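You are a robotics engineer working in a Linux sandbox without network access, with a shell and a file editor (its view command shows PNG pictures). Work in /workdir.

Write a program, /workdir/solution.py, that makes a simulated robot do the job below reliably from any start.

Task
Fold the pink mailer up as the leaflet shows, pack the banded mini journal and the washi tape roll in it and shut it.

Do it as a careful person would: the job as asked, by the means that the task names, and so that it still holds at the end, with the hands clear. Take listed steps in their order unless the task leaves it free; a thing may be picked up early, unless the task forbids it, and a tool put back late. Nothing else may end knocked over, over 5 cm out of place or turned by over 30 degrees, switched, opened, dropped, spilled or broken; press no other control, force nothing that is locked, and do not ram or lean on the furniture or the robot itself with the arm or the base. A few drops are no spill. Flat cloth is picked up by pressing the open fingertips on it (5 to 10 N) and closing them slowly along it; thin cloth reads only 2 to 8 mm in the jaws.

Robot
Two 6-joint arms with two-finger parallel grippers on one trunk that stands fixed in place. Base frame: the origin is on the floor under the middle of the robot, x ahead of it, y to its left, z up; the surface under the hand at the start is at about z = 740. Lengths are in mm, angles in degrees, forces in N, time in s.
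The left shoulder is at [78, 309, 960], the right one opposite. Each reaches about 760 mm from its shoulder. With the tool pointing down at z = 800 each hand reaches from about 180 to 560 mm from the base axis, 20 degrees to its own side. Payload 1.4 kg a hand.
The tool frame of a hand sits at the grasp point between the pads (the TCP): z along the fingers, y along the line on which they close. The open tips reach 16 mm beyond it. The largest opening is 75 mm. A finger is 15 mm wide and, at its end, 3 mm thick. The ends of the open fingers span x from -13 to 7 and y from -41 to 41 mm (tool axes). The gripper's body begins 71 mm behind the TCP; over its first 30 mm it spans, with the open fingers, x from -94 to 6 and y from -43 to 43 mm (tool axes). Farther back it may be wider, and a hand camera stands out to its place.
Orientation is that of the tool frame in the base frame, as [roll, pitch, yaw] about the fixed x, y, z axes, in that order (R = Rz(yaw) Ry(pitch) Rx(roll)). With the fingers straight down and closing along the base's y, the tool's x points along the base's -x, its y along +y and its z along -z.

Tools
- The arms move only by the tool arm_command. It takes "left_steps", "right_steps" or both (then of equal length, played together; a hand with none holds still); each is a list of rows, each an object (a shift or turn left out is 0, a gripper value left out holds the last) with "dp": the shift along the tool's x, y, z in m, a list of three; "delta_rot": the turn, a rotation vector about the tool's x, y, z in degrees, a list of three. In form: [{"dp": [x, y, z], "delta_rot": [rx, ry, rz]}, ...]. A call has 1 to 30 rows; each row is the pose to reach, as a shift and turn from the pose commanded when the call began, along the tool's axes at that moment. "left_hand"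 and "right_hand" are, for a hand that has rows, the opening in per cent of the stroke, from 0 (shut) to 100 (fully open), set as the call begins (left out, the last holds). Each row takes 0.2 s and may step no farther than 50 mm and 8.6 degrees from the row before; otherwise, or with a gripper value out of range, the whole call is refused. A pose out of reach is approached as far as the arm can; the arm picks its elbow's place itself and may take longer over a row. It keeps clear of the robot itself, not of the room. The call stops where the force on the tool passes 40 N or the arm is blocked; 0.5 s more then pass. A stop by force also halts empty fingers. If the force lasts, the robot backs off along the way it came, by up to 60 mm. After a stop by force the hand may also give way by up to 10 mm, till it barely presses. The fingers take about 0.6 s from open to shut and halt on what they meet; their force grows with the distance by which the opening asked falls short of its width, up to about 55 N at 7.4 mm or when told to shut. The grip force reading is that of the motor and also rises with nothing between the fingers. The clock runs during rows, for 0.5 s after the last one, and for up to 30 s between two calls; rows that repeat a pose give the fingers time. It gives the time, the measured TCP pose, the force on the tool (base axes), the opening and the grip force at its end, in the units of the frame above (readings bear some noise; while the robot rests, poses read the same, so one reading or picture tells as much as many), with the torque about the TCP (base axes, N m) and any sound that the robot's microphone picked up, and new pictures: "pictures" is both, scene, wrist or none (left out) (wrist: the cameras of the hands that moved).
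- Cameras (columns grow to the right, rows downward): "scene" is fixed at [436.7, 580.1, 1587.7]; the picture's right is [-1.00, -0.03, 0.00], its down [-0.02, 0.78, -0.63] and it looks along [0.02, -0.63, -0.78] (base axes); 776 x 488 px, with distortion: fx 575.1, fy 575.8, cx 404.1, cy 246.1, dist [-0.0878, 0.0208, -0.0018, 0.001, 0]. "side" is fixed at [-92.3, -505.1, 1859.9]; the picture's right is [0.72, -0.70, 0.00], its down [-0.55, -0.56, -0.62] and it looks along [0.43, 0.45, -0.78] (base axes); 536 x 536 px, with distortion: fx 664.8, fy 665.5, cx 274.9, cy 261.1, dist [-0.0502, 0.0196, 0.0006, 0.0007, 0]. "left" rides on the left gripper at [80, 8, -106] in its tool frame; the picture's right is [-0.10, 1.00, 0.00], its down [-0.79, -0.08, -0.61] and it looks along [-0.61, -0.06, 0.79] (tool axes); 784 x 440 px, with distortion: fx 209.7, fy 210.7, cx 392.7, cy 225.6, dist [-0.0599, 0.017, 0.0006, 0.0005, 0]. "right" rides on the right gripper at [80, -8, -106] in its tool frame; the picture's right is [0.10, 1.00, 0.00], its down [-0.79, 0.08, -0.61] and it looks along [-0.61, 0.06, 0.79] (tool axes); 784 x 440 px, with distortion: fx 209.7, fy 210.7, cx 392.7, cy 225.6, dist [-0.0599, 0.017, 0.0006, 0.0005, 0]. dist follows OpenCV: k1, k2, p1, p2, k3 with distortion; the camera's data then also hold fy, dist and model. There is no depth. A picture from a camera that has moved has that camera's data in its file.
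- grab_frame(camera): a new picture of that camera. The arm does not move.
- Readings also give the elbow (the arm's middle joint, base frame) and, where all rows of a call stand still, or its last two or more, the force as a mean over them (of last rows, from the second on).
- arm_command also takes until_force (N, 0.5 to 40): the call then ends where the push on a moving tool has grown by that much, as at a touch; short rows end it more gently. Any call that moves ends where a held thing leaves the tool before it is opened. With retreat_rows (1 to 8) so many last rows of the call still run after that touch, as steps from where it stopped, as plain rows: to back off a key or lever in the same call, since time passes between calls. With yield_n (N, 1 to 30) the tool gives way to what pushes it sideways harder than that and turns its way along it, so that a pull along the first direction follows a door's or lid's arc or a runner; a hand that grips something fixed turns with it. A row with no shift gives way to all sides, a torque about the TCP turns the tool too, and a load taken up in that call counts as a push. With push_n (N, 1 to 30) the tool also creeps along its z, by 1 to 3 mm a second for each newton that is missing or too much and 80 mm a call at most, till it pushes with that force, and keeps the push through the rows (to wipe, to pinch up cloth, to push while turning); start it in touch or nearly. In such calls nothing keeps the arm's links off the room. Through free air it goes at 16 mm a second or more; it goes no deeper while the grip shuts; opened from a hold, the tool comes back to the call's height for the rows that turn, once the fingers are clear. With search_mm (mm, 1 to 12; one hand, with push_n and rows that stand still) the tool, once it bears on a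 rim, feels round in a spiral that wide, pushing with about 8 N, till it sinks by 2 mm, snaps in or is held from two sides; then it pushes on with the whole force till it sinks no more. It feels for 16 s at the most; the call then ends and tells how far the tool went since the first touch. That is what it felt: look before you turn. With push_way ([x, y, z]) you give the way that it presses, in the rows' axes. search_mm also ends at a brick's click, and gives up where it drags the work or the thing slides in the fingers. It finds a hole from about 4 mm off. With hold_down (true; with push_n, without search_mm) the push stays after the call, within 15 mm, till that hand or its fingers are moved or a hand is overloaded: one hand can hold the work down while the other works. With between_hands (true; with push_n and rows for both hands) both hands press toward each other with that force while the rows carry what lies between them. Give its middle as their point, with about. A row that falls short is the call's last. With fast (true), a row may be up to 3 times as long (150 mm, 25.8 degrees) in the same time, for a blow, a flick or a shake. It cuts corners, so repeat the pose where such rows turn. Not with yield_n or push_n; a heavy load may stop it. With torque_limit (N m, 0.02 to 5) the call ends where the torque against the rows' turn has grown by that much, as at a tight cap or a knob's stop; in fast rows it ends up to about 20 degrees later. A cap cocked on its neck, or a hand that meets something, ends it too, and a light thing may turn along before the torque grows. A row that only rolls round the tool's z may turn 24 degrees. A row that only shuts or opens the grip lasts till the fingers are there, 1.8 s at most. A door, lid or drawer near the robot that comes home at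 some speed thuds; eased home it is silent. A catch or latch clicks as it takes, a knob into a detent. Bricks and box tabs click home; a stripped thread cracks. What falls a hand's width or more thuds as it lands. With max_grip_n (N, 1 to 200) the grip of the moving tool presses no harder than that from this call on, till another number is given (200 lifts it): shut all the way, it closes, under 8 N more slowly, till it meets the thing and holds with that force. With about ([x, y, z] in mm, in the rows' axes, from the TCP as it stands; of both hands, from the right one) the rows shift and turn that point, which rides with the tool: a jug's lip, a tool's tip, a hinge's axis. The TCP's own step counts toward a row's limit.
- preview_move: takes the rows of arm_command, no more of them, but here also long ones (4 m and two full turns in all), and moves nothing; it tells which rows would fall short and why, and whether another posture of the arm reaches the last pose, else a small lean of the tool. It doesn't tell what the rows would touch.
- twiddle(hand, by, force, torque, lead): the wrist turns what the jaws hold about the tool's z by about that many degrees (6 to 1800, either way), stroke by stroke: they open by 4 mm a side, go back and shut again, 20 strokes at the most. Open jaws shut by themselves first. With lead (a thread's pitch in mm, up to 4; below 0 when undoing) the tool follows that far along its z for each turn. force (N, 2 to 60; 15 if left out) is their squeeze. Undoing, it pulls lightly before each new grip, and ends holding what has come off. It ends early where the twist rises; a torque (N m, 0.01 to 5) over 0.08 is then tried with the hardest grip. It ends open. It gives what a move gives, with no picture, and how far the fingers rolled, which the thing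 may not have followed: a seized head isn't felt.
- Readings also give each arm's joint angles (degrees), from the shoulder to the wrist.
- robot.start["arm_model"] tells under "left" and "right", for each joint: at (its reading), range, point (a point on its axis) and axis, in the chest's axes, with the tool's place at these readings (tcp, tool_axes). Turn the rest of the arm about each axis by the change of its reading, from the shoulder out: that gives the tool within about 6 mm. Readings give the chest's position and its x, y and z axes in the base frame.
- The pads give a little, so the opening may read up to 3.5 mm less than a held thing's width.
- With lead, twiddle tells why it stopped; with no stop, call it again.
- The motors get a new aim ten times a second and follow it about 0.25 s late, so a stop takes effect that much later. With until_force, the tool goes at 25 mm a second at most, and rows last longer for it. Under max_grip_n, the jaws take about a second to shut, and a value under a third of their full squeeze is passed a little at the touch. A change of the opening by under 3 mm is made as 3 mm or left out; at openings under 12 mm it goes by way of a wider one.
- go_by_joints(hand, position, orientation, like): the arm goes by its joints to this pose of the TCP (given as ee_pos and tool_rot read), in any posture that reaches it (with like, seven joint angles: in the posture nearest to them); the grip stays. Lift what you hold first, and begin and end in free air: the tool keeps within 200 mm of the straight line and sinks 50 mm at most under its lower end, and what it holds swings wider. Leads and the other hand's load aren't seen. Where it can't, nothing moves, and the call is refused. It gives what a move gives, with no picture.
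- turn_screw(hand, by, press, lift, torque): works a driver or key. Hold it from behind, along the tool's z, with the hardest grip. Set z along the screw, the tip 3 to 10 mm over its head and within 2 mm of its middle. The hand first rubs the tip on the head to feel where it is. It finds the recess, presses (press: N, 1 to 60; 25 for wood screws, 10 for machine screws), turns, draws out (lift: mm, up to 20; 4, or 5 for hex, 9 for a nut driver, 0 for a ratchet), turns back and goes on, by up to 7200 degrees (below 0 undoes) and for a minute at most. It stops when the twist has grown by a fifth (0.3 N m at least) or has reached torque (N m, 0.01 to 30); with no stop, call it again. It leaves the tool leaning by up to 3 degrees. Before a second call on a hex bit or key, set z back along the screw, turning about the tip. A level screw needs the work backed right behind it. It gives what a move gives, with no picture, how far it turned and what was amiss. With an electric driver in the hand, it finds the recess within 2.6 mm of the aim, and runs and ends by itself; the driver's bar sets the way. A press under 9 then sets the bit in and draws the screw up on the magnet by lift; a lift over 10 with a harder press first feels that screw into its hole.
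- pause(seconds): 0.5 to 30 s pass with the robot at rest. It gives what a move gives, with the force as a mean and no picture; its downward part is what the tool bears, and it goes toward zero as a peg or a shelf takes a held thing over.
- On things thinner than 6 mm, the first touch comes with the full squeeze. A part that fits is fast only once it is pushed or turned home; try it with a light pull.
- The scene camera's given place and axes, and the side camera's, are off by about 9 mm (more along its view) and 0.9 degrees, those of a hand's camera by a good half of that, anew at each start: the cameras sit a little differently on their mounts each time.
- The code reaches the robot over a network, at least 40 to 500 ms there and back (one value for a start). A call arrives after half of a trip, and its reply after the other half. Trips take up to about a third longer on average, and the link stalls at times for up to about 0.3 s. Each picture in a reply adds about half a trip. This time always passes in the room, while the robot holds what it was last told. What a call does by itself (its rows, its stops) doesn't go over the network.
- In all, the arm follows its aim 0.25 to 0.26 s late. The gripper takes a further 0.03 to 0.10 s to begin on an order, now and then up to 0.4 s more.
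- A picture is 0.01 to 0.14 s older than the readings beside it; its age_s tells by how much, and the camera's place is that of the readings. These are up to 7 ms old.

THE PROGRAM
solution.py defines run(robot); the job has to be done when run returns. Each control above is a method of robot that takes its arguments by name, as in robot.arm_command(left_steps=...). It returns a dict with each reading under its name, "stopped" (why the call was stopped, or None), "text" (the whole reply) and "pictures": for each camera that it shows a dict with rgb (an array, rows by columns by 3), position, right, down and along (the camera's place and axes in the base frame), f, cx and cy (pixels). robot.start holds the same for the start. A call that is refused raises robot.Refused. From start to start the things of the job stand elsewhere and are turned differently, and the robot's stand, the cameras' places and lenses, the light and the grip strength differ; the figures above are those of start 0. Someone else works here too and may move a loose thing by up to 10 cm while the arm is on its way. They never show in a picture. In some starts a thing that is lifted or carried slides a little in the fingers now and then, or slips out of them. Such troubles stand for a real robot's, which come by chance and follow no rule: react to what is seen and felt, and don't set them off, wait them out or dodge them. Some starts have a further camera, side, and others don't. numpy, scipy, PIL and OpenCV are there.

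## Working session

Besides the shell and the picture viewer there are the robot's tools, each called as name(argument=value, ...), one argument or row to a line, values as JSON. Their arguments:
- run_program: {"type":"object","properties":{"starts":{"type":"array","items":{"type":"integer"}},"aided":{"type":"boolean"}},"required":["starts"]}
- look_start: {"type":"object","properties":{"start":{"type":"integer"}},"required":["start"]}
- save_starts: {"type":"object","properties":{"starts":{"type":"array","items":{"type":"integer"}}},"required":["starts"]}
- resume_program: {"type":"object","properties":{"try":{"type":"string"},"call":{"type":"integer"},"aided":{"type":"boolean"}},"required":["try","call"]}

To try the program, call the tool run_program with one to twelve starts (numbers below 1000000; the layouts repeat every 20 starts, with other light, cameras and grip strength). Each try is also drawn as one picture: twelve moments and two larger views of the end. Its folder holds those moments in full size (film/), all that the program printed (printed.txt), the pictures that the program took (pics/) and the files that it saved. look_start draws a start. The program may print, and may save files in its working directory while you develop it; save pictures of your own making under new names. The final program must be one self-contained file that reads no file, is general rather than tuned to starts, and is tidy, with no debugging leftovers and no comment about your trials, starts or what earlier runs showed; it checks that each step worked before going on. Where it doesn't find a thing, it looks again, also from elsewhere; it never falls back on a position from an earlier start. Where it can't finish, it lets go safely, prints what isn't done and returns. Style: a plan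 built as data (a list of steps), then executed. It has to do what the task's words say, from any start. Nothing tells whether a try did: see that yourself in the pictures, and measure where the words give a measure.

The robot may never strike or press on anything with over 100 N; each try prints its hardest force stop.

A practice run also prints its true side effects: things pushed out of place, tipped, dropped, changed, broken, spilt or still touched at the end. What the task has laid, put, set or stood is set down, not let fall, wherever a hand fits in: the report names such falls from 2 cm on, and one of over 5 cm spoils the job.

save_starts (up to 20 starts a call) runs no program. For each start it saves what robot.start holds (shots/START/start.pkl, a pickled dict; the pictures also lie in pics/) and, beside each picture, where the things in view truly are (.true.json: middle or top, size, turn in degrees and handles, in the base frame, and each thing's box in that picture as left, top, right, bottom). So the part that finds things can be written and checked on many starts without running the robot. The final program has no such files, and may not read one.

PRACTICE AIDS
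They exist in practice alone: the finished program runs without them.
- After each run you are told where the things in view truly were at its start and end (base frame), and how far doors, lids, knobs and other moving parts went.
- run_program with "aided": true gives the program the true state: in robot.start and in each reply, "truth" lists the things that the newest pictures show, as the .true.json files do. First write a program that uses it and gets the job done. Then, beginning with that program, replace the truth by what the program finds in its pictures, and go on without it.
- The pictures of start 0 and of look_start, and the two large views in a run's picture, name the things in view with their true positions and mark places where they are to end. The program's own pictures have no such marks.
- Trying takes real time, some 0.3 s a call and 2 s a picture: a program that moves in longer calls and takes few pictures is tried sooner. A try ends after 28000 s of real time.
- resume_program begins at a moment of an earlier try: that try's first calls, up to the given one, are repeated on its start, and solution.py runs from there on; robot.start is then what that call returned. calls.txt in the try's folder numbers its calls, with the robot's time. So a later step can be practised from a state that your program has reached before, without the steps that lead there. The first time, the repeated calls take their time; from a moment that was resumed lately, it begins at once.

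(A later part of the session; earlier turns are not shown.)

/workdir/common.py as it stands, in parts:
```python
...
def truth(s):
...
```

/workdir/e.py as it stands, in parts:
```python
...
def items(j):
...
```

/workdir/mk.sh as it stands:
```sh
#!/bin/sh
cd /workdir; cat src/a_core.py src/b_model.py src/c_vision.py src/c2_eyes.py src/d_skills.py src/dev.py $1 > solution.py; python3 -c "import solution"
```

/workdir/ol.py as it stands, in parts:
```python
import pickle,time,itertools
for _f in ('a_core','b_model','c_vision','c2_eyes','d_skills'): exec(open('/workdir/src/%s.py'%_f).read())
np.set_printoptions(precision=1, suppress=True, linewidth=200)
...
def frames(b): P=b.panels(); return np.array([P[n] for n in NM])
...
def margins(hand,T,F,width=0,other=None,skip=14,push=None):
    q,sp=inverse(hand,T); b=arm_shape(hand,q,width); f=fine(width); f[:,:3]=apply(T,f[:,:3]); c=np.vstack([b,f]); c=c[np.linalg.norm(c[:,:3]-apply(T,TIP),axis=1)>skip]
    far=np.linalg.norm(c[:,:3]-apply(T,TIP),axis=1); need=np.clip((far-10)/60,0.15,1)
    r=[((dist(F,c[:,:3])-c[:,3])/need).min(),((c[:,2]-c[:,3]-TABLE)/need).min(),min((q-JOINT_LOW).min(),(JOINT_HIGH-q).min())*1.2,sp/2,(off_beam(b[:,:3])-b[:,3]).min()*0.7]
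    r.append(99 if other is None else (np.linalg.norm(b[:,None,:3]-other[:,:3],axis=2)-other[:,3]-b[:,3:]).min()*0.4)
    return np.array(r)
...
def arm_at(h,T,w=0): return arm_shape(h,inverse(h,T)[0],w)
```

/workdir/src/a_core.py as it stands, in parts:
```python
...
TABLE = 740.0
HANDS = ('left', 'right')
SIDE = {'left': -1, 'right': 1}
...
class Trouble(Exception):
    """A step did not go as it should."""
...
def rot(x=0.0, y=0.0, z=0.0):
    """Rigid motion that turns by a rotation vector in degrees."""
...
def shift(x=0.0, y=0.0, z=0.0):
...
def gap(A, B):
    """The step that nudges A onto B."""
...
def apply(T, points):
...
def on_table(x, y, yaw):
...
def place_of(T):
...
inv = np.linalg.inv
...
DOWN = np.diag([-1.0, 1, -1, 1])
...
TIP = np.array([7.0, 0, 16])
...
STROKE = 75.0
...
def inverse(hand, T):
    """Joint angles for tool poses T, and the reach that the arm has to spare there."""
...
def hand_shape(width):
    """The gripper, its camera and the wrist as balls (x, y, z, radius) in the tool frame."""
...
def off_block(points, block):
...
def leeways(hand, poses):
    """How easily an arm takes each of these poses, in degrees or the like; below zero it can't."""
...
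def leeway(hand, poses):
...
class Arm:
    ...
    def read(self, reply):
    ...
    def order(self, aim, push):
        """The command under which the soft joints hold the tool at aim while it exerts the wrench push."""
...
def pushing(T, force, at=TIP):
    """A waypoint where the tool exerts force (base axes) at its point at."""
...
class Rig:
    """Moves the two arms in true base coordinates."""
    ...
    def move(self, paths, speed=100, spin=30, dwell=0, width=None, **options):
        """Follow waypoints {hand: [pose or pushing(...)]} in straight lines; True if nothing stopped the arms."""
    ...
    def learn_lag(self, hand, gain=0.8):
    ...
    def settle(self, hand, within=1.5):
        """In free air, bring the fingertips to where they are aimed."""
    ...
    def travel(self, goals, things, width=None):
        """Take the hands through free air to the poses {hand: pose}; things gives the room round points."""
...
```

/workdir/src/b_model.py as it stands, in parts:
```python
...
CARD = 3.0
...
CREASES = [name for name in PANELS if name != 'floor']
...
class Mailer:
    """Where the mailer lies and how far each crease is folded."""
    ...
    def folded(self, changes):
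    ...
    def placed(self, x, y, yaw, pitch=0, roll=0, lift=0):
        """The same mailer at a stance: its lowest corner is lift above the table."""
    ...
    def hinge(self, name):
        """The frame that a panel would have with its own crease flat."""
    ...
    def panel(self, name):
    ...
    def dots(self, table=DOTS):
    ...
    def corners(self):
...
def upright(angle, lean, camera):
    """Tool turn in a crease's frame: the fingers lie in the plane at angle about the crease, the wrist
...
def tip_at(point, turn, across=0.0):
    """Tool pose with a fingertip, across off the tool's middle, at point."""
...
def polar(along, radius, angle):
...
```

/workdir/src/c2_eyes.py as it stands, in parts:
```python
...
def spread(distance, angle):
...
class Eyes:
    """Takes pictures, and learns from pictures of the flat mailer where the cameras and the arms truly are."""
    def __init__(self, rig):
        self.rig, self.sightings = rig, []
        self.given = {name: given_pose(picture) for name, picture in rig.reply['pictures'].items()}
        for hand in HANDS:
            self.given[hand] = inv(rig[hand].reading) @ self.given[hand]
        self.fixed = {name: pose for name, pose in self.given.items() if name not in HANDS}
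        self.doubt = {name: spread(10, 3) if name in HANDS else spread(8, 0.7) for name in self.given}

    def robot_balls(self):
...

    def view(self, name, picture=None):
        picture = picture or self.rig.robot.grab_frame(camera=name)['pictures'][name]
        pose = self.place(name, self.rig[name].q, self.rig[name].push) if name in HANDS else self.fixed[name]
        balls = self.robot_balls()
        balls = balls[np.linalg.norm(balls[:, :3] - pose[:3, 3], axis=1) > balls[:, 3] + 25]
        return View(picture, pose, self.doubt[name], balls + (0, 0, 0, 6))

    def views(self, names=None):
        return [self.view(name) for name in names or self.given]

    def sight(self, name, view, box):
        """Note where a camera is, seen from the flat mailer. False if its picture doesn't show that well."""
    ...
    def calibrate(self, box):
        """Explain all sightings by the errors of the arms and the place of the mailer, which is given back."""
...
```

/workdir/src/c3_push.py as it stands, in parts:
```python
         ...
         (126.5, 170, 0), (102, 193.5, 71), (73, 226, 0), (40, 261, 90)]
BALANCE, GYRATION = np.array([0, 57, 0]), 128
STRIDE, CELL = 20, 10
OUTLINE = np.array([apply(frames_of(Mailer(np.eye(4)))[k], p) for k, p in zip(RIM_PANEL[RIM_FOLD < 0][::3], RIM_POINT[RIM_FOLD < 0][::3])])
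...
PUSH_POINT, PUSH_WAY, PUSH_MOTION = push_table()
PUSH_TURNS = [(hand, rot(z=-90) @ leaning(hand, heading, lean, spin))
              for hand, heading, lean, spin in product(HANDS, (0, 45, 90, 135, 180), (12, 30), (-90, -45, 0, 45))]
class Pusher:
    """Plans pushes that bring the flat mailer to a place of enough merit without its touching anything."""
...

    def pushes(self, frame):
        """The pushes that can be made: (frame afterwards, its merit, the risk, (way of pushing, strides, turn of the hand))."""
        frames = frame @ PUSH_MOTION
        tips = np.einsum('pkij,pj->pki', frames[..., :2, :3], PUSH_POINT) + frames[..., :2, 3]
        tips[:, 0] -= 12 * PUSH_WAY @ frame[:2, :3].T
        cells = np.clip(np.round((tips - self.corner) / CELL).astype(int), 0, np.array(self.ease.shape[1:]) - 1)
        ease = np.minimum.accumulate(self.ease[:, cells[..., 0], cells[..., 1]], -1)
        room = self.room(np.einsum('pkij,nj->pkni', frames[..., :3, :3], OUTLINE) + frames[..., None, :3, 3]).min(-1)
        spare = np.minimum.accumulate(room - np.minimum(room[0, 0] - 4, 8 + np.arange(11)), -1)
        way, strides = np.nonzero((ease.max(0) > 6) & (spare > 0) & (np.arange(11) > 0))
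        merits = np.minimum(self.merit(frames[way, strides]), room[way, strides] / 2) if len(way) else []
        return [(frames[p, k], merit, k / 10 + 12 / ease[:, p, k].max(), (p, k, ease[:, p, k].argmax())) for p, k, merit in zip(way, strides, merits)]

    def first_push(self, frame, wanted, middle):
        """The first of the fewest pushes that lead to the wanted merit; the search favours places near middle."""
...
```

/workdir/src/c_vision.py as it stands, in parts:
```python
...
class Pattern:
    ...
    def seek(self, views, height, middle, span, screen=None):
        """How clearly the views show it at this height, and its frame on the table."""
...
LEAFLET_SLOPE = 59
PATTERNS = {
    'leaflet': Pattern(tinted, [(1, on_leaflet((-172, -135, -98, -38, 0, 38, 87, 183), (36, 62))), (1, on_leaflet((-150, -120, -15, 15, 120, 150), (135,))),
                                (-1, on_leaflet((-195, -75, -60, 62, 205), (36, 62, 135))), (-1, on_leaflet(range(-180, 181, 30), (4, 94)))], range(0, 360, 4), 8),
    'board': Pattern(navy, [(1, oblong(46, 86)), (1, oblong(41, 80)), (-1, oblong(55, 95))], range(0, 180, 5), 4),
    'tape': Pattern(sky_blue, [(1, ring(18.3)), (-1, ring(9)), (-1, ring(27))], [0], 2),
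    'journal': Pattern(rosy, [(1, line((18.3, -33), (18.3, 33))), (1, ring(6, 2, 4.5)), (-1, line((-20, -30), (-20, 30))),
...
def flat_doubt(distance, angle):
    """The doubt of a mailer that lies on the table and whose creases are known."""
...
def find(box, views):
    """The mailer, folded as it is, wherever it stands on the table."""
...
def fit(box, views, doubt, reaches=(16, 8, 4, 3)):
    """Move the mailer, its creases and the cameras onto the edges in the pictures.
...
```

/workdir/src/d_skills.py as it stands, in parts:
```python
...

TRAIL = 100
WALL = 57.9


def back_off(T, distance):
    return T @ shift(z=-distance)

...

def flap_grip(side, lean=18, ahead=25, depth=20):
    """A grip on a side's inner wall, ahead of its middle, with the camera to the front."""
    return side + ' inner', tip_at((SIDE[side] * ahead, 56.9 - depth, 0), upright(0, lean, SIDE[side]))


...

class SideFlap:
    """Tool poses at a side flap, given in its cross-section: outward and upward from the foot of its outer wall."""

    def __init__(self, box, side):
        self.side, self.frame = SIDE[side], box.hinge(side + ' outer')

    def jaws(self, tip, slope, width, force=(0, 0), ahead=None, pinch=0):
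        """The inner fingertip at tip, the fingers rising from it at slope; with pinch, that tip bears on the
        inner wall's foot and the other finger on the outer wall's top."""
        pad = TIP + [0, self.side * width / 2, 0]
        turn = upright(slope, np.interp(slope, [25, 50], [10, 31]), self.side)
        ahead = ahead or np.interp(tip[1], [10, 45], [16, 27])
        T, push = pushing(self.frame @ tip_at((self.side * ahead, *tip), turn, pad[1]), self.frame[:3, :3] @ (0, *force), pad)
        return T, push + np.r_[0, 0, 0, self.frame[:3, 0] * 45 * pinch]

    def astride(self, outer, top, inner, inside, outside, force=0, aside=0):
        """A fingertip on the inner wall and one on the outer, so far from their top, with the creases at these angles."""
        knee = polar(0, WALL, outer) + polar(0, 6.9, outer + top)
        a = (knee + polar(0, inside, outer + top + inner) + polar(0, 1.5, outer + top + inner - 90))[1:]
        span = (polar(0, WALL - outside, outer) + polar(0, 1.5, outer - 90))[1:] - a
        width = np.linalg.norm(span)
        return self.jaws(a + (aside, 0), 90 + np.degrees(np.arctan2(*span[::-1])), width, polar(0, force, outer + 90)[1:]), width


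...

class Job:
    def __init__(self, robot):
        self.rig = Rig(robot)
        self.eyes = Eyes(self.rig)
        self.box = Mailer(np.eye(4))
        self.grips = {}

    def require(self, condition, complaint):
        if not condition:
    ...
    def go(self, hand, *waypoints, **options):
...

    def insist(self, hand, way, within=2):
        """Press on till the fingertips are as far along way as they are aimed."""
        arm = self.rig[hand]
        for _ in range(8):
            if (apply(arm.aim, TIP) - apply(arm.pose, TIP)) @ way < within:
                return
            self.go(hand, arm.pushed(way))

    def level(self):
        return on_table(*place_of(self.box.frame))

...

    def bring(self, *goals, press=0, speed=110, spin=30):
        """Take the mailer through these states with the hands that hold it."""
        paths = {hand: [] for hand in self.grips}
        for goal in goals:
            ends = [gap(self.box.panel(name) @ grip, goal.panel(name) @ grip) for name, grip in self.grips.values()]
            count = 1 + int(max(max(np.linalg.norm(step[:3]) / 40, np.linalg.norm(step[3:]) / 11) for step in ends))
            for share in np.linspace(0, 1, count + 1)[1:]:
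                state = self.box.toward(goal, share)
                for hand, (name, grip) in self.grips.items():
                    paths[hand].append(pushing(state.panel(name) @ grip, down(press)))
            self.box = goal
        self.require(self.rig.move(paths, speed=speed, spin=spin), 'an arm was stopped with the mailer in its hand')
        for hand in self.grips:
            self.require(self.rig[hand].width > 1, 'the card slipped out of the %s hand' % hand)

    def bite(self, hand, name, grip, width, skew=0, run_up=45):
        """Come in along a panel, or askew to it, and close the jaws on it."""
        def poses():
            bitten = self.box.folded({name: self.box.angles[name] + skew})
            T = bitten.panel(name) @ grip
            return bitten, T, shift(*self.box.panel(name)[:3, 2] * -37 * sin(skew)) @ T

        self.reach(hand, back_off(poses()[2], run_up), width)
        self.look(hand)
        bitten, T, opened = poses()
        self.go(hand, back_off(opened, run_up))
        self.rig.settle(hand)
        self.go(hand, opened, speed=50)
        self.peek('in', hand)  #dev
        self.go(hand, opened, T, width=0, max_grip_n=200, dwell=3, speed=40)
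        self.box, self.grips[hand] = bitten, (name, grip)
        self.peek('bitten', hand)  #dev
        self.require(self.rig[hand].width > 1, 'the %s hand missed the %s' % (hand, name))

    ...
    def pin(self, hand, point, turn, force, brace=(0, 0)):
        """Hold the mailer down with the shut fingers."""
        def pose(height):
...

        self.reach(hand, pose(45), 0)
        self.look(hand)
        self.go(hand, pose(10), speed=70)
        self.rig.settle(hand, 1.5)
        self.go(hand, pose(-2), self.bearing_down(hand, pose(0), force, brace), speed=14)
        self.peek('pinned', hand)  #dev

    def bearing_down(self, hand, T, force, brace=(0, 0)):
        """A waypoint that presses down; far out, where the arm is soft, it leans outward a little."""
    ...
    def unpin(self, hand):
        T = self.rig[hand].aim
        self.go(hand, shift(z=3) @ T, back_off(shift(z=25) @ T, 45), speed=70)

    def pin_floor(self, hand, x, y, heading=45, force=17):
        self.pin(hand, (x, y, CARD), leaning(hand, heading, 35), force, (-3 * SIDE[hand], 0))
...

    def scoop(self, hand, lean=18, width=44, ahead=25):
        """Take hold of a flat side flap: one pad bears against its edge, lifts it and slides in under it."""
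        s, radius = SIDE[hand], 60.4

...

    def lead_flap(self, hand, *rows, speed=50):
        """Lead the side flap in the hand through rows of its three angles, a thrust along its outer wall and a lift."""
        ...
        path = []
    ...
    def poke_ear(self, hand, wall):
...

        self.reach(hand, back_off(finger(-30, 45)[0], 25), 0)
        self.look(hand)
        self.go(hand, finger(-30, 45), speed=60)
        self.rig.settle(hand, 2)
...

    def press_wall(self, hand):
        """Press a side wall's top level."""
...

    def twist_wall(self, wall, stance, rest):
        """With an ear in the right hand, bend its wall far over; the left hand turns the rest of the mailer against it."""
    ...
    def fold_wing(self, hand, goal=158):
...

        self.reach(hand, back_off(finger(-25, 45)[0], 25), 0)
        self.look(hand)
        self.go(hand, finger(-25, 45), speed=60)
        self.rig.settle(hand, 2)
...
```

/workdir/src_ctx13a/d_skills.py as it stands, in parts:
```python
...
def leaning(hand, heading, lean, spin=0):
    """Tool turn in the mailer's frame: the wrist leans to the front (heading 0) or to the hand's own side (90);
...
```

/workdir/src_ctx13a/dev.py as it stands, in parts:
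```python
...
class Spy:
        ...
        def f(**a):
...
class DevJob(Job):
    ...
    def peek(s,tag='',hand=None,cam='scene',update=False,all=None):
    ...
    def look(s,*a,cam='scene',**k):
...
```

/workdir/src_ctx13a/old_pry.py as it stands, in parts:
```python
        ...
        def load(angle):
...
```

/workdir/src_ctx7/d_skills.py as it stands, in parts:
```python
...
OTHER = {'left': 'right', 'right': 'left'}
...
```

```bash
cd /workdir && mkdir -p src_ctx14a && cp src/*.py src_ctx14a/ && python3 - <<'E'
import re
p='src/d_skills.py'; s=open(p).read()
# flap edge geometry as a class
s=s.replace('''class SideFlap:
''','''class FlapEdge:
    """Tool poses at the free edge of a side flap that lies flat, about the two creases at its top."""
    RADIUS, JAWS = 60.4, 44

    def __init__(self, frame, side):
        self.side, self.frame = SIDE[side], Mailer(frame).hinge(side + ' inner') @ shift(y=-3.5)

    def pad(self, width=JAWS):
        return TIP - [0, self.side * width / 2, 0]

    def finger(self, point, force, slope, width):
        turn = rot(z=-self.side * np.interp(slope, [55, 75], [0, 12])) @ upright(slope, 18, self.side)
        return pushing(self.frame @ tip_at(point, turn, self.pad(width)[1]), self.frame[:3, :3] @ force, self.pad(width))

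    def beside(self, out, up, thrust=0, press=0):
        """The outer pad on the table beside the edge, or so far from there."""
        return self.finger((25 * self.side, self.RADIUS + out, up - 2.5), (0, -thrust, -press), 83, self.JAWS)

    def bearing(self, angle, slope, sunk, thrust, width=JAWS):
        """The outer pad bearing the edge, which is raised by angle and has slid up the pad by sunk."""
        spring = 1.2 + 130 * np.radians(min(angle, 11 + 0.45 * angle)) / self.RADIUS
        force = polar(0, spring if thrust else 1, angle + 90) - polar(0, thrust, angle)
        return self.finger(polar(25 * self.side, self.RADIUS, angle) - polar(0, sunk, slope), force, slope, width)

    def under(self, pose):
        return np.hypot(*apply(inv(self.frame) @ pose, self.pad())[1:]) < self.RADIUS - 7


class SideFlap:
''')
a=s.index('    def scoop(self'); b=s.index('    def lead_flap(')
s=s[:a]+'''    def scoop(self, hand):
        """Take hold of a flat side flap: one pad bears against its edge, lifts it and slides in under it."""
        arm = self.rig[hand]
        self.approach(hand, lambda: FlapEdge(self.level(), hand).beside(6, 37)[0], FlapEdge.JAWS)
        for attempt in range(5):
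            edge = FlapEdge(self.level(), hand)
            self.go(hand, edge.beside(6, 10), speed=50)
            self.rig.settle(hand, 1)
            free = arm.lag.copy()
            self.go(hand, edge.beside(6, -1), edge.beside(6, 0, 0, 4), edge.beside(0, 0, 4.4, 4), edge.beside(0, 0, 8 if attempt else 11, 4), speed=14)
            self.go(hand, edge.bearing(9, 83, 2, 8), edge.bearing(18, 80, 2, 8), edge.bearing(26, 72 if attempt else 80, 2, 8), speed=40)
            self.peek('scoop', hand, all=[hand + ' outer', hand + ' top', hand + ' inner'])  #dev
            for row in ((30, 56, 4, 7), (36, 48, 12, 4)) if attempt else ((40, 78, 2, 7),):
                self.rig.learn_lag(hand, 0.5)
                self.go(hand, edge.bearing(*row), speed=50)
                self.peek('scoop', hand, all=[hand + ' outer', hand + ' top', hand + ' inner'])  #dev
            if attempt and edge.under(arm.pose):
                break
            arm.lag = free
            self.go(hand, edge.beside(10, 30), speed=50)
            self.look(hand)
        else:
            raise Trouble('the %s flap did not lift' % hand)
        for row in ((44, 48, 20, 2), (50, 52, 22, 0)):
            self.rig.learn_lag(hand, 0.5)
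            self.go(hand, edge.bearing(*row), speed=50)
        self.rig.learn_lag(hand, 0.7)
        self.go(hand, edge.bearing(50, 52, 22, 0, 22), width=22)
        self.box = self.box.folded({hand + ' top': 26, hand + ' inner': 26})
        name, grip = self.grips[hand] = flap_grip(hand)
        self.go(hand, self.box.panel(name) @ grip, width=0, max_grip_n=200, dwell=3)
        arm.lag = free
        self.peek('bitten', hand)  #dev
        self.require(arm.width > 1, 'the %s hand missed the flap' % hand)

'''+s[b:]
open(p,'w').write(s)
E
sed -i "s/for _f in ('a_core','b_model','c_vision','c2_eyes','d_skills')/for _f in ('a_core','b_model','c_vision','c2_eyes','c3_push','d_skills')/; s/off_beam(b\[:,:3\])/off_block(b[:,:3],BEAM)/" ol.py
cat > l7.py <<'E'
exec(open('ol.py').read())
class Fake:
    start={'text':'','stopped':None}
    for h,p in (('left',[285,430,1004]),('right',[378,-224,952])): start.update({h+'_ee_pos':p,h+'_tool_rot':[180,0,180],h+'_width':75,h+'_contact_force':[0,0,0]})
j=Job.__new__(Job); j.rig=Rig(Fake); L,R=j.rig['left'],j.rig['right']
def keys(F,hd):
    j.box=Mailer(F); e=FlapEdge(F,'left'); n,g=flap_grip('left'); B=Mailer(F).folded({'left top':94,'left inner':6}); T=B.panel(n)@g
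    K=[e.beside(6,37),e.beside(0,0,11,4),e.bearing(26,72,2,8),e.bearing(36,48,12,4),e.bearing(44,48,20,2),pushing(T,F[:3,:3]@(10,0,-4))]
    P=F@tip_at((10,-10,3),leaning('right',hd,35)); p=j.bearing_down('right',P,15,(-3,0))
    return [L.order(*k) for k in K],[R.order(*p),shift(z=45)@P],p
for hd in (65,):
  for yaw in (-95,-105,-115,-125,-135):
    print('yaw',yaw,'x=',list(range(260,421,20)))
    for y in range(40,281,60):
        o=[]
        for x in range(260,421,20):
            C,D,p=keys(on_table(x,y,yaw),hd); S=np.vstack([arm_at('left',c,44) for c in C]); b=arm_at('right',D[0]); ap=(np.linalg.norm(b[:,None,:3]-S[:,:3],axis=2)-S[:,3]-b[:,3:]).min()
            l=leeways('left',np.array(C)); o.append('%3.0f(%d)/%3.0f/%2.0f'%(l.min(),l.argmin(),leeway('right',D),ap))
        print('%4d'%y,' '.join(o))
E
python3 l7.py
```

```text
yaw -95 x= [260, 280, 300, 320, 340, 360, 380, 400, 420]
  40  -6(0)/ -6/31  -6(0)/ -5/33  -6(2)/  1/35  -0(2)/  7/36   6(2)/ 13/36  13(2)/ 19/36  19(2)/ 25/35  26(2)/ 31/34  32(2)/ 37/33
 100  -6(0)/ -4/41  -6(0)/ -3/42  -6(1)/  2/42  -3(2)/  8/41   4(1)/ 14/41  11(1)/ 20/40  17(1)/ 26/40  24(1)/ 32/39  31(1)/ 38/37
 160  -6(0)/ -4/46  -6(0)/ -0/45  -6(1)/  4/45  -6(1)/  9/44   1(1)/ 15/43   8(1)/ 21/42  15(1)/ 27/40  22(1)/ 33/39  29(1)/ 33/38
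 220  -6(1)/ -4/42  -6(1)/  2/42  -6(1)/  6/42  -6(1)/ 11/41  -0(1)/ 16/40   7(1)/ 22/39  14(1)/ 20/38  21(1)/ 14/35  28(1)/  9/33
 280  -6(5)/ -4/31  -6(5)/  2/32  -6(5)/  9/31  -6(5)/  7/32  -1(5)/  3/30   6(5)/ -2/29  13(5)/ -6/34  17(3)/-11/40  15(3)/-16/48
yaw -105 x= [260, 280, 300, 320, 340, 360, 380, 400, 420]
  40  -6(1)/ -6/38  -5(5)/ -5/39   1(5)/ -5/39   7(5)/  0/39  13(5)/  6/38  19(5)/ 12/37  25(5)/ 18/36  32(5)/ 24/35  38(5)/ 31/34
 100  -6(1)/ -6/43  -6(1)/ -5/43  -2(1)/ -3/42   5(1)/  2/41  11(5)/  7/40  18(5)/ 13/39  24(5)/ 19/37  30(5)/ 25/36  37(5)/ 31/34
 160  -6(1)/ -6/43  -6(1)/ -5/42  -4(1)/  0/41   2(5)/  4/40   9(5)/  9/39  15(5)/ 15/37  22(5)/ 20/36  29(5)/ 26/34  27(3)/ 32/32
 220  -6(1)/ -6/35  -6(1)/ -5/35  -6(5)/  2/34  -1(5)/  6/34   6(5)/ 11/33  13(5)/ 16/32  18(3)/ 19/31  16(3)/ 14/30  13(3)/  8/27
 280  -6(5)/ -6/21  -6(5)/ -5/22  -6(5)/  2/23  -3(5)/  4/22   4(5)/  0/22   6(3)/ -3/22   4(3)/ -8/29   1(3)/-12/36   0(3)/-17/44
yaw -115 x= [260, 280, 300, 320, 340, 360, 380, 400, 420]
  40  -5(5)/ -7/41   1(5)/ -6/40   7(5)/ -5/39  13(5)/ -4/38  19(5)/  1/37  25(5)/  7/36  31(5)/ 13/34  37(3)/ 19/33  33(3)/ 25/31
 100  -6(5)/ -7/42  -2(5)/ -6/41   5(5)/ -4/39  11(5)/ -2/38  17(5)/  3/36  24(5)/  8/35  29(3)/ 14/33  26(3)/ 20/31  22(3)/ 26/30
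 160  -6(1)/ -7/37  -5(5)/ -6/36   2(5)/ -4/35   8(5)/  1/34  15(5)/  5/32  19(3)/ 10/31  17(3)/ 16/29  13(3)/ 21/28   9(3)/ 27/26
 220  -6(1)/ -7/26  -6(5)/ -6/26  -2(5)/ -4/26   5(5)/  2/25  10(3)/  8/24   7(3)/ 12/24   3(3)/ 16/23  -0(3)/ 11/22  -0(4)/  6/19
 280  -3(5)/ -6/12  -2(5)/ -6/13  -1(5)/ -4/14  -0(3)/ -0/14   0(3)/ -4/15  -0(4)/ -7/21   0(3)/-11/28   0(3)/-15/35  -0(4)/-20/44
yaw -125 x= [260, 280, 300, 320, 340, 360, 380, 400, 420]
  40   1(5)/ -9/40   7(5)/ -6/39  13(5)/ -6/37  20(5)/ -4/36  26(5)/ -2/34  26(3)/  3/33  22(3)/  9/31  17(3)/ 15/29   9(3)/ 21/27
 100  -1(5)/ -9/38   5(5)/ -6/36  11(5)/ -6/34  18(5)/ -3/33  20(3)/  0/31  16(3)/  5/29  11(3)/ 10/28   6(3)/ 16/26  -0(3)/ 22/24
 160  -5(5)/ -8/30   2(5)/ -6/29   8(5)/ -6/27  12(3)/ -3/26   9(3)/  3/25   5(3)/  7/23  -0(3)/ 12/22  -0(3)/ 18/21  -0(3)/ 24/19
 220  -6(5)/ -8/17  -1(5)/ -6/17   4(3)/ -6/17   1(3)/ -3/16   0(3)/  4/16   0(3)/ 10/15   0(3)/ 11/14  -0(4)/  6/13  -0(4)/  2/12
 280  -0(3)/ -7/ 5  -0(4)/ -6/ 5  -0(3)/ -6/ 7   0(4)/ -6/13  -0(4)/ -9/18  -0(4)/-13/24  -0(3)/-16/30  -0(4)/-20/38   0(3)/-25/47
yaw -135 x= [260, 280, 300, 320, 340, 360, 380, 400, 420]
  40   9(5)/-10/34  15(5)/ -6/33  21(5)/ -6/33  18(3)/ -6/32  13(3)/ -3/30   6(3)/  1/28   0(3)/  7/26   0(3)/ 13/24   0(3)/ 19/22
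 100   6(5)/-10/33  12(5)/ -6/31  13(3)/ -6/29   9(3)/ -6/27   4(3)/ -0/25  -0(3)/  3/23  -0(3)/  8/22  -0(4)/ 14/20   0(3)/ 20/18
 160   3(5)/ -9/23   8(3)/ -6/22   4(3)/ -6/20   0(3)/ -6/19  -0(3)/  1/18  -0(3)/  6/16  -0(3)/ 11/15  -0(3)/ 16/14  -0(3)/ 22/13
 220  -0(5)/ -9/10  -0(3)/ -6/10  -0(3)/ -6/10  -0(3)/ -6/10  -0(4)/  1/ 9   0(3)/  7/ 8   0(4)/  4/ 8  -0(3)/ -0/ 7  -0(4)/ -4/ 9
 280  -0(4)/ -9/ 6  -0(3)/-10/10  -0(4)/-12/15  -0(3)/-14/20   0(3)/-17/24  -0(4)/-20/30  -0(4)/-23/35   0(4)/-27/43  -0(3)/-31/52
```

```bash
cd /workdir && cat > l8.py <<'E'
exec(open('l7.py').read().split('for hd in')[0])
for hd,ln,sp in ((85,35,0),(100,35,0),(85,25,0),(85,35,30),(100,25,0)):
    print(hd,ln,sp)
    for yaw in (-105,-125):
      o=[]
      for y in (40,130,220):
        for x in (280,310,340,380):
            F=on_table(x,y,yaw); C,_,_=keys(F,65); P=F@tip_at((10,-10,3),leaning('right',hd,ln,sp)); p=j.bearing_down('right',P,15,(-3,0)); D=[R.order(*p),shift(z=45)@P]
            S=np.vstack([arm_at('left',c,44) for c in C]); b=arm_at('right',D[0]); ap=(np.linalg.norm(b[:,None,:3]-S[:,:3],axis=2)-S[:,3]-b[:,3:]).min()
            o.append('%3.0f/%2.0f/%2.0f'%(leeway('right',D),ap,-p[1][2]))
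        o.append('|')
      print(yaw,*o)
E
python3 l8.py
```

```text
85 35 0
-105   3/41/15  12/41/15  21/40/15  33/38/15 |   4/48/15  13/46/15  22/44/15  34/41/15 |   7/41/15  15/40/15  24/39/15  18/36/15 |
-125  -5/44/15  -2/41/15   7/39/15  19/35/15 |  -5/41/15   1/38/15   9/35/15  21/32/15 |  -5/27/15   5/26/15  12/25/15  17/23/15 |
100 35 0
-105  10/38/15  19/38/15  29/36/15  41/34/15 |  10/45/15  19/43/15  29/40/15  41/37/15 |  12/39/15  21/38/15  25/36/15  14/34/15 |
-125  -1/42/15   8/38/15  18/35/15  30/31/15 |   1/39/15  10/36/15  19/33/15  31/29/15 |   5/28/15  13/27/15  21/25/15  17/23/15 |
85 25 0
-105   7/ 4/15  16/ 3/15  25/ 2/15  38/ 1/15 |   7/ 8/15  16/ 6/15  26/ 4/15  33/ 1/15 |   7/ 0/15  13/-1/15   6/-3/15  -4/-5/15 |
-125  -6/ 9/15   3/ 6/15  13/ 3/15  25/-1/15 |  -6/ 3/15   4/-0/15  13/-3/15  26/-7/15 |  -2/-14/15   5/-15/15   4/-17/15  -5/-16/15 |
85 35 30
-105  -2/48/15   7/48/15  16/47/15  28/45/15 |  -2/53/15   7/51/15  16/49/15  29/46/15 |  -1/45/15   8/45/15  17/43/15  24/40/15 |
-125  -6/49/15   3/47/15  13/44/15  25/40/15 |  -6/45/15   4/43/15  13/40/15  26/36/15 |  -5/30/15   5/30/15  14/29/15  17/27/15 |
100 25 0
-105  12/ 1/15  22/ 1/15  31/-1/15  44/-3/15 |  12/ 7/15  22/ 4/15  31/ 1/15  29/-2/15 |  13/-2/15  11/-3/15   4/-5/15  -6/-2/15 |
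-125   4/ 8/15  13/ 5/15  23/ 1/15  35/-5/15 |   4/ 3/15  13/-0/15  23/-4/15  32/-8/15 |   5/-12/15  11/-14/15   5/-16/15  -5/-16/15 |
```

```bash
cd /workdir && cat > src/d1_bench.py <<'E'


# ---------------------------------------------------------------- looking and getting about

TRAIL = 100
FIXTURES = {'board': (shift(), np.array([[-50, -90, 0], [50, 90, 20]])),
            'leaflet': (rot(x=LEAFLET_SLOPE), np.array([[-210, -5, -120], [210, 300, 0]]))}


def back_off(T, distance):
    return T @ shift(z=-distance)


def down(force):
    return np.array([0, 0, -force])


def require(condition, complaint):
    if not condition:
        raise Trouble(complaint)


class Bench:
    """The robot, and what it knows of the table before it."""

    def __init__(self, robot):
        self.rig = Rig(robot)
        self.eyes = Eyes(self.rig)
        self.box = self.seen = Mailer(np.eye(4))
        self.fixtures, self.grips, self.pins = {}, {}, set()

    def level(self):
        return on_table(*place_of(self.box.frame))

    def room(self, points, names=FIXTURES):
        """How far points are from the order board with its items, and from the leaflet."""
        room = np.full(np.shape(points)[:-1], 500.0)
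        for name in set(names) & set(self.fixtures):
            room = np.minimum(room, off_block(apply(inv(self.fixtures[name] @ FIXTURES[name][0]), points), FIXTURES[name][1]))
        return room

    def reach(self, hand, pose, width=None):
        card = cKDTree(self.box.dots())
        self.rig.travel({hand: pose}, lambda points: np.minimum(card.query(points)[0], self.room(points)), width)

    def approach(self, hand, pose, width=None):
        """Reach a pose that depends on the mailer and look from there, till the mailer is where it was thought to be."""
        for _ in range(3):
            aimed = pose()
            self.reach(hand, aimed, width)
            self.look(hand)
            if np.linalg.norm(gap(aimed, pose())) < 20:
                return
        raise Trouble('the mailer does not stay in place')

    def go(self, hand, *waypoints, **options):
        return self.rig.move({hand: list(waypoints)}, **options)

    def park(self, hand, distance=190):
        """Wait beside the mailer, with the camera on it."""
        y = np.clip(self.box.frame[1, 3] - SIDE[hand] * distance, -330, 470)
        self.reach(hand, tip_at((np.interp(y, (380, 470), (355, 300)), y, TABLE + 150), rot(x=10 * SIDE[hand]) @ DOWN))

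    def look(self, hand=None):
        """See how the mailer stands and is folded; the camera of the hand that is to work on it counts most."""
        views = self.eyes.views(trusted=hand)
        self.box = self.seen = follow(self.box, self.seen, views, bool(self.grips))
        self.grips = {hand: (name, inv(self.box.panel(name)) @ self.rig[hand].pose) for hand, (name, _) in self.grips.items()}

    def spot(self, name, height, middle, span, clear=0.7):
        """Find a thing to the right of the mailer, if need be from several places."""
        for x, y in ((300, -230), (380, -120), (370, -330), (250, -330), (430, -220)):
            self.reach('right', tip_at((x, y, TABLE + 150), DOWN), STROKE)
            self.go('right', self.rig['right'].aim)
            score, frame = PATTERNS[name].seek(self.eyes.views(), height, middle, span, self.box)
            print('  spot', name, round(score, 2), place_of(frame))  #dev
            if score > clear:
                return frame
        raise Trouble('the %s is not to be seen' % name)

    def lookouts(self, hand, count=8):
        """Unlike poses from which a hand's camera sees most of the flat mailer, in a short round."""
        chance, rim, middle, poses = np.random.default_rng(0), self.box.corners(), 100 - 100 * SIDE[hand], []
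        for _ in range(3000):
            point = chance.uniform((280, middle - 160, TABLE + 60), (440, middle + 160, TABLE + 150))
            T = tip_at(point, rot(z=-90) @ leaning(hand, *chance.uniform((0, 0, -130), (120, 55, 60))))
            x, y, z = apply(inv(T @ self.eyes.given[hand]), rim).T
            seen = (np.abs(x) < 1.8 * z) & (np.abs(y) < z) & ((np.abs(x) > 0.55 * z) | (y < 0))
            if seen.mean() > 0.6:
                balls = apply(T, hand_shape(STROKE)[:, :3])
                if balls[:, 2].min() > TABLE + 55 and self.room(balls, ['leaflet']).min() > 60 and leeway(hand, [T]) > 9:
                    poses.append(T)
        require(len(poses) >= count, 'the %s hand cannot get a view of the mailer' % hand)
        q, chosen = np.vstack([self.rig[hand].q, inverse(hand, np.array(poses))[0]]), [0]
        apart = np.linalg.norm(q[:, None] - q, axis=2)
        for _ in range(count):
            chosen.append(apart[chosen].min(0).argmax())
        for k in range(count):
            chosen[k + 1:] = sorted(chosen[k + 1:], key=apart[chosen[k]].__getitem__)
        return [poses[k - 1] for k in chosen[1:]]

    def survey(self):
        """Find the flat mailer and the leaflet, and calibrate the arms and cameras on the mailer."""
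        eyes = self.eyes
        eyes.reset()
        views = eyes.views()
        self.box = fit(find(self.box, views), views, flat_doubt(15, 5), (24, 16, 8, 4))[0]
        require(sum(eyes.sight(name, view, self.box) for name, view in zip(eyes.given, views)) >= 2, 'the flat mailer is not to be seen')
        score, frame = PATTERNS['leaflet'].seek(views, 0, (620, 150), 240, self.box)
        if score > 0.5:
            self.fixtures['leaflet'] = frame
        for hand in HANDS[::-1]:
            self.box = eyes.calibrate(self.box)
            self.park(OTHER[hand], 400)
            for pose in self.lookouts(hand):
                self.reach(hand, pose, STROKE)
                self.go(hand, pose)
                if eyes.sight(hand, eyes.view(hand), self.box):
                    self.box = eyes.calibrate(self.box)
                    print('  sight', hand, len(eyes.sightings), np.abs(eyes.miss).max().round(1))  #dev
                else:  #dev
                    print('  NO sight', hand)  #dev
            require(sum(name == hand for name, *_ in eyes.sightings) >= 5, 'the %s camera saw too little of the mailer' % hand)
        self.park('left', 400)
        self.fixtures['board'] = self.spot('board', 4, (400, -150), 260)
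        views = eyes.views(eyes.fixed)
        require(support(self.box, views) > 0.7, 'the mailer was moved while it was being measured')
        self.seen, eyes.calibrated = self.box, True
        score, frame = PATTERNS['leaflet'].seek(views, 0, (620, 150), 240, self.box)
        print('  leaflet', round(score, 2), place_of(frame), place_of(self.fixtures.get('leaflet', frame)))  #dev
        if score > 0.5:
            self.fixtures['leaflet'] = frame
E
python3 - <<'E'
p='/workdir/src/c2_eyes.py'; s=open(p).read()
s=s.replace('''        self.rig, self.sightings = rig, []
''','''        self.rig = rig
''').replace('''        self.fixed = {name: pose for name, pose in self.given.items() if name not in HANDS}
        self.doubt = {name: spread(10, 3) if name in HANDS else spread(8, 0.7) for name in self.given}
''','''        self.reset()

    def reset(self):
        self.fixed = {name: pose for name, pose in self.given.items() if name not in HANDS}
        self.sightings, self.calibrated = [], False

    def doubt(self, name, trusted):
        if not self.calibrated:
            return spread(10, 3) if name in HANDS else spread(8, 0.7)
        return spread(0.6, 0.2) if name == trusted else spread(2, 0.4) if name in HANDS else spread(1.5, 0.08)
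''').replace('''    def view(self, name, picture=None):
''','''    def view(self, name, trusted=None, picture=None):
''').replace('self.doubt[name], balls','self.doubt(name, trusted), balls').replace('''    def views(self, names=None):
        return [self.view(name) for name in names or self.given]
''','''    def views(self, names=None, trusted=None):
        return [self.view(name, trusted) for name in names or self.given]
''')
open(p,'w').write(s)
p='/workdir/src/c_vision.py'; s=open(p).read()
s+='''

def support(box, views):
    """The share of the mailer's outline that the views bear out."""
    expected, seen = sum(view.support(box) for view in views)
    return seen / max(expected, 30)


def follow(box, before, views, held):
    """The mailer in the views, where it is expected as box and was last seen as before."""
    creases = [min(14, 3 + abs(box.angles[name] - before.angles[name]) / 4) for name in CREASES]
    doubt = np.r_[(8, 8, 8, 5, 5, 5) if held else (8, 8, 0.4, 0.3, 0.3, 3), creases]
    starts = [view.pose for view in views]
    found = fit(box, views, doubt)[0]
    if support(found, views) < 0.6 and not held:
        for view, start in zip(views, starts):
            view.pose = start
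        found = fit(find(box, views), views, doubt)[0]
    return found if held else found.placed(*place_of(found.frame))
'''
open(p,'w').write(s)

p='/workdir/src/c3_push.py'; s=open(p).read()
s=s.replace('np.array([0, 57, 0]), 128','np.array([0, 52, 0]), 128')
open(p,'w').write(s)

p='/workdir/src/d_skills.py'; s=open(p).read()
a=s.index('TRAIL = 100'); b=s.index('def flap_grip')
s=s[:a]+'WALL = 57.9\nSCOOP_PLACE, SCOOP_PIN = (350, 130, -112), (10, -10, 100, 15)\n\n\n'+s[b:]
a=s.index('class Job:'); b=s.index('    def insist(')
s=s[:a]+'class Job(Bench):\n'+s[b:]
a=s.index('    def level(self)'); b=s.index('    def bring(')
s=s[:a]+'''    def scoop_merit(self):
        """A function that tells how easily the left flap is scooped up where the mailer has these frames."""
        frame = on_table(*SCOOP_PLACE)
        edge, (name, grip) = FlapEdge(frame, 'left'), flap_grip('left')
        broken = Mailer(frame).folded({'left top': 94, 'left inner': 6}).panel(name) @ grip
        pin = frame @ tip_at((*SCOOP_PIN[:2], CARD), leaning('right', SCOOP_PIN[2], 35))
        keys = {'left': [edge.beside(0, 0, 11, 4), edge.bearing(26, 72, 2, 8), edge.bearing(36, 48, 12, 4), pushing(broken, apply(rot(z=SCOOP_PLACE[2]), (10, 0, -4)))],
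                'right': [pushing(pin, down(SCOOP_PIN[3]))]}
        keys = {hand: inv(frame) @ [self.rig[hand].order(*key) for key in rows] for hand, rows in keys.items()}
        return lambda frames: np.min([leeways(hand, frames[:, None] @ commands).min(1) for hand, commands in keys.items()], 0)

    def line_up(self):
        """Push the flat mailer to where its left flap can be scooped up."""
        pusher = Pusher(self.eyes.views(), self.room, self.scoop_merit())
        for count in range(10):
            self.look()
            wanted = 9 - count / 1.5
            print('  merit', pusher.worth(self.level()[None]), place_of(self.box.frame))  #dev
            if pusher.worth(self.level()[None])[0] > wanted:
                return
            self.push(*pusher.first_push(self.level(), wanted + 3, SCOOP_PLACE))
        raise Trouble('the mailer did not come within reach')

    def push(self, way, strides, turn):
        """Land a fingertip beside an edge of the flat mailer and slide it over the table."""
        hand, turn = PUSH_TURNS[turn]

        def finger(stride, out=0, up=0, press=0, thrust=0):
            frame = self.level() @ PUSH_MOTION[way, stride]
            heading = frame[:3, :3] @ PUSH_WAY[way]
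            return pushing(tip_at(apply(frame, PUSH_POINT[way]) - out * heading + (0, 0, up), turn), thrust * heading + down(press))

        self.park(OTHER[hand], 400)
        before = self.level()
        self.reach(hand, finger(0, 12, 40)[0], 0)
        self.look(hand)
        if np.linalg.norm(gap(before, self.level())) > 12:
            return
        self.go(hand, finger(0, 12, 10), speed=60)
        self.rig.settle(hand)
        self.go(hand, finger(0, 12), finger(0, 12, 0, 4), speed=14)
        self.go(hand, *[finger(stride, 0, 0, 4, 3) for stride in range(strides + 1)], speed=45)
        self.go(hand, finger(strides, 4, 3), finger(strides, 12, 50), speed=70)
        self.box = Mailer(self.level() @ PUSH_MOTION[way, strides], self.box.angles)
        print('  pushed', hand, PUSH_POINT[way], strides, 'to', place_of(self.box.frame))  #dev

'''+s[b:]
s=s.replace('self.require(','require(')
s=s.replace('''        self.reach(hand, back_off(poses()[2], run_up), width)
        self.look(hand)
''','''        self.approach(hand, lambda: back_off(poses()[2], run_up), width)
''').replace('''        self.reach(hand, pose(45), 0)
        self.look(hand)
''','''        self.approach(hand, lambda: pose(45), 0)
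''').replace('''        self.peek('pinned', hand)  #dev
''','''        self.pins.add(hand)
        self.peek('pinned', hand)  #dev
''').replace('''back_off(shift(z=25) @ T, 45), speed=70)
''','''back_off(shift(z=25) @ T, 45), speed=70)
        self.pins.discard(hand)
''').replace('''        self.reach(hand, back_off(finger(-30, 45)[0], 25), 0)
        self.look(hand)
''','''        self.approach(hand, lambda: back_off(finger(-30, 45)[0], 25), 0)
''').replace('''        self.reach(hand, back_off(finger(-25, 45)[0], 25), 0)
        self.look(hand)
''','''        self.approach(hand, lambda: back_off(finger(-25, 45)[0], 25), 0)
''')
a=s.index('    def press_wall('); b=s.index('    def twist_wall(')
s=s[:a]+s[b:]
open(p,'w').write(s)

p='/workdir/src/c3_push.py'; s=open(p).read()
s=s.replace('''    def pushes(self, frame):''','''    def clear(self, frames):
        return self.room(np.einsum('...ij,nj->...ni', frames[..., :3, :3], OUTLINE) + frames[..., None, :3, 3]).min(-1)

    def worth(self, frames):
        return np.minimum(self.merit(frames), self.clear(frames) / 1.5)

    def pushes(self, frame):''').replace('''        room = self.room(np.einsum('pkij,nj->pkni', frames[..., :3, :3], OUTLINE) + frames[..., None, :3, 3]).min(-1)
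''','''        room = self.clear(frames)
''').replace('np.minimum(self.merit(frames[way, strides]), room[way, strides] / 2) if','self.worth(frames[way, strides]) if')
open(p,'w').write(s)
E
sed -i "s/'c3_push','d_skills'/'c3_push','d1_bench','d_skills'/" ol.py; sed -i "s#src/c2_eyes.py src/d_skills.py#src/c2_eyes.py src/c3_push.py src/d1_bench.py src/d_skills.py#" mk.sh
cat > l9.py <<'E'
exec(open('ol.py').read())
import common,sys
LAY=pickle.load(open('layouts.pkl','rb'))
class R: pass
for s in map(int,sys.argv[1:] or range(20)):
    r=R(); r.start=common.start(s); j=Job(r); V=[j.eyes.view(n,None,p) for n,p in r.start['pictures'].items()]; t=common.truth(s)['pink mailer']; F=on_table(*t['centre'][:2],t['yaw'])
    b=find(Mailer(np.eye(4)),V); b,_=fit(b,V,flat_doubt(15,5),(24,16,8,4,3))
    j.fixtures={n:on_table(*LAY[s][n]) for n in ('board','leaflet')}; t0=time.time(); P=Pusher(V,j.room,j.scoop_merit()); o=[]
    for c in range(7):
        w=P.worth(F[None])[0]; o.append('%s %.0f/%.0f'%(place_of(F).round().astype(int),w,P.clear(F)))
        if w>9-c/1.5: break
        try: p,k,u=P.first_push(F,12-c/1.5,SCOOP_PLACE)
        except Trouble: o.append('FAIL'); break
        F=F@PUSH_MOTION[p,k]; o.append('-%s%s%d->'%(PUSH_TURNS[u][0][0],PUSH_POINT[p][:2].round().astype(int),k))
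    print(s,*o,'%.1fs'%(time.time()-t0))
E
python3 l9.py
```

```text
0 [ 390   70 -108] 20/30 4.2s
1 [ 373  236 -127] -26/60 -l[-137  -75]4-> [ 356  176 -113] 19/54 4.3s
2 [291 130 -55] -11/37 FAIL 10.5s
3 [ 379  -17 -102] 19/33 4.5s
4 [ 291   92 -105] -6/50 -r[214  27]6-> [ 331  204 -115] 13/25 4.5s
5 [ 305  217 -126] 1/23 FAIL 10.3s
6 [235 214 -99] -6/67 -l[-180  -51]7-> [ 286  201 -126] -0/22 -l[137  75]5-> [ 332  240 -109] 9/30 10.4s
7 [325 184 -60] -10/68 -l[-77 226]9-> [330 158 -97] -1/63 -l[-180  -51]4-> [ 358  165 -113] 21/33 6.6s
8 [328 178 -75] -6/21 -l[-180  -51]3-> [350 185 -86] -3/26 -l[-77 226]7-> [ 346  164 -115] 19/40 6.7s
9 [312 171 -74] -6/20 -l[180  51]3-> [291 172 -87] -6/57 -l[-180  -51]7-> [ 339  189 -114] 16/25 6.4s
10 [364 108 -19] -42/13 -l[214 -27]7-> [253 197 -23] -51/42 -l[-130  170]8-> [290 167 -55] -11/22 -l[-77 226]8-> [298 144 -88] -6/44 -l[-180  -51]7-> [ 342  173 -116] 18/31 16.8s
11 [ 382   48 -107] 4/7 -r[103 197]2-> [ 359   72 -113] 21/31 4.1s
12 [ 401  212 -120] -10/11 -l[-180   51]3-> [ 376  204 -107] 19/30 4.0s
13 [341 152 -84] -6/14 -l[-77 226]8-> [ 337  129 -117] 17/30 4.2s
14 [407 151 -72] 3/27 -l[-77 226]4-> [416 144 -89] 21/32 4.3s
15 [297 228 -97] -6/48 -l[-77 226]5-> [ 279  212 -117] -2/67 -l[ -60 -113]4-> [ 336  157 -119] 17/30 6.6s
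16 [428 204 -94] 0/0 -l[103 197]4-> [ 374  244 -105] 12/41 4.3s
17 [381 169 -66] -6/32 -l[-77 226]3-> [378 155 -78] -1/12 -l[-180  -51]5-> [403 183 -98] 24/39 6.3s
18 [ 335  160 -117] 17/32 4.2s
19 [260 226 -88] -6/35 -l[137  75]2-> [267 249 -81] -6/42 -l[-214   27]4-> [291 198 -91] -6/13 -l[-180  -51]6-> [ 332  210 -115] 14/22 10.6s
```

```bash
cd /workdir && cat > l10.py <<'E'
exec(open('l9.py').read().split('for s in map')[0])
for s in (2,5,6,10,19):
    r=R(); r.start=common.start(s); j=Job(r); j.fixtures={n:on_table(*LAY[s][n]) for n in ('board','leaflet')}; P=Pusher.__new__(Pusher); P.room=j.room; P.merit=j.scoop_merit()
    G=np.mgrid[260:420:10,0:300:15,-150:-85:5].reshape(3,-1).T; F=np.array([on_table(*g) for g in G]); w=P.worth(F); i=np.argsort(-w)[:4]
    print(s,LAY[s]['board'],LAY[s]['leaflet'].round(),[(G[k].tolist(),round(w[k],1)) for k in i],(w>5).sum())
    for st in ((375,205,-90),(400,92,-87)):
        b=Mailer(on_table(*st)).folded({'back':79,'front':85}); print('   ',st,[round(j.room(b.dots(),[n]).min()) for n in FIXTURES])
E
python3 l10.py
```

```text
2 (np.float64(253.34944337212755), np.float64(-165.52686790700184), 54.0) [566. 168. -99.] [([300, 270, -115], np.float64(5.3)), ([300, 225, -120], np.float64(4.4)), ([300, 240, -120], np.float64(4.4)), ([300, 210, -120], np.float64(4.3))] 1
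    (375, 205, -90) [125, 115]
    (400, 92, -87) [53, 72]
5 (np.float64(329.14407971176087), np.float64(-143.39199321602035), -85.0) [582. 210. -95.] [([310, 225, -120], np.float64(7.3)), ([310, 210, -120], np.float64(7.1)), ([310, 255, -115], np.float64(6.7)), ([310, 195, -120], np.float64(6.3))] 10
    (375, 205, -90) [80, 138]
    (400, 92, -87) [0, 104]
6 (np.float64(311.4807975582558), np.float64(-110.91505265011412), 146.0) [ 607.  106. -102.] [([330, 195, -115], np.float64(13.3)), ([330, 210, -115], np.float64(13.3)), ([330, 180, -120], np.float64(13.1)), ([340, 225, -110], np.float64(12.4))] 103
    (375, 205, -90) [8, 157]
    (400, 92, -87) [0, 104]
10 (np.float64(554.2591988011513), np.float64(-106.88885650061675), 61.0) [552. 292. -54.] [([340, 165, -115], np.float64(16.6)), ([340, 180, -115], np.float64(16.6)), ([350, 180, -115], np.float64(15.9)), ([340, 195, -115], np.float64(15.2))] 115
    (375, 205, -90) [76, 31]
    (400, 92, -87) [0, 85]
19 (np.float64(258.27119402361126), np.float64(-75.60087626263444), 79.0) [605. 194. -74.] [([330, 210, -115], np.float64(13.3)), ([340, 195, -115], np.float64(12.9)), ([330, 195, -115], np.float64(12.3)), ([330, 195, -120], np.float64(10.7))] 53
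    (375, 205, -90) [33, 122]
    (400, 92, -87) [0, 131]
```

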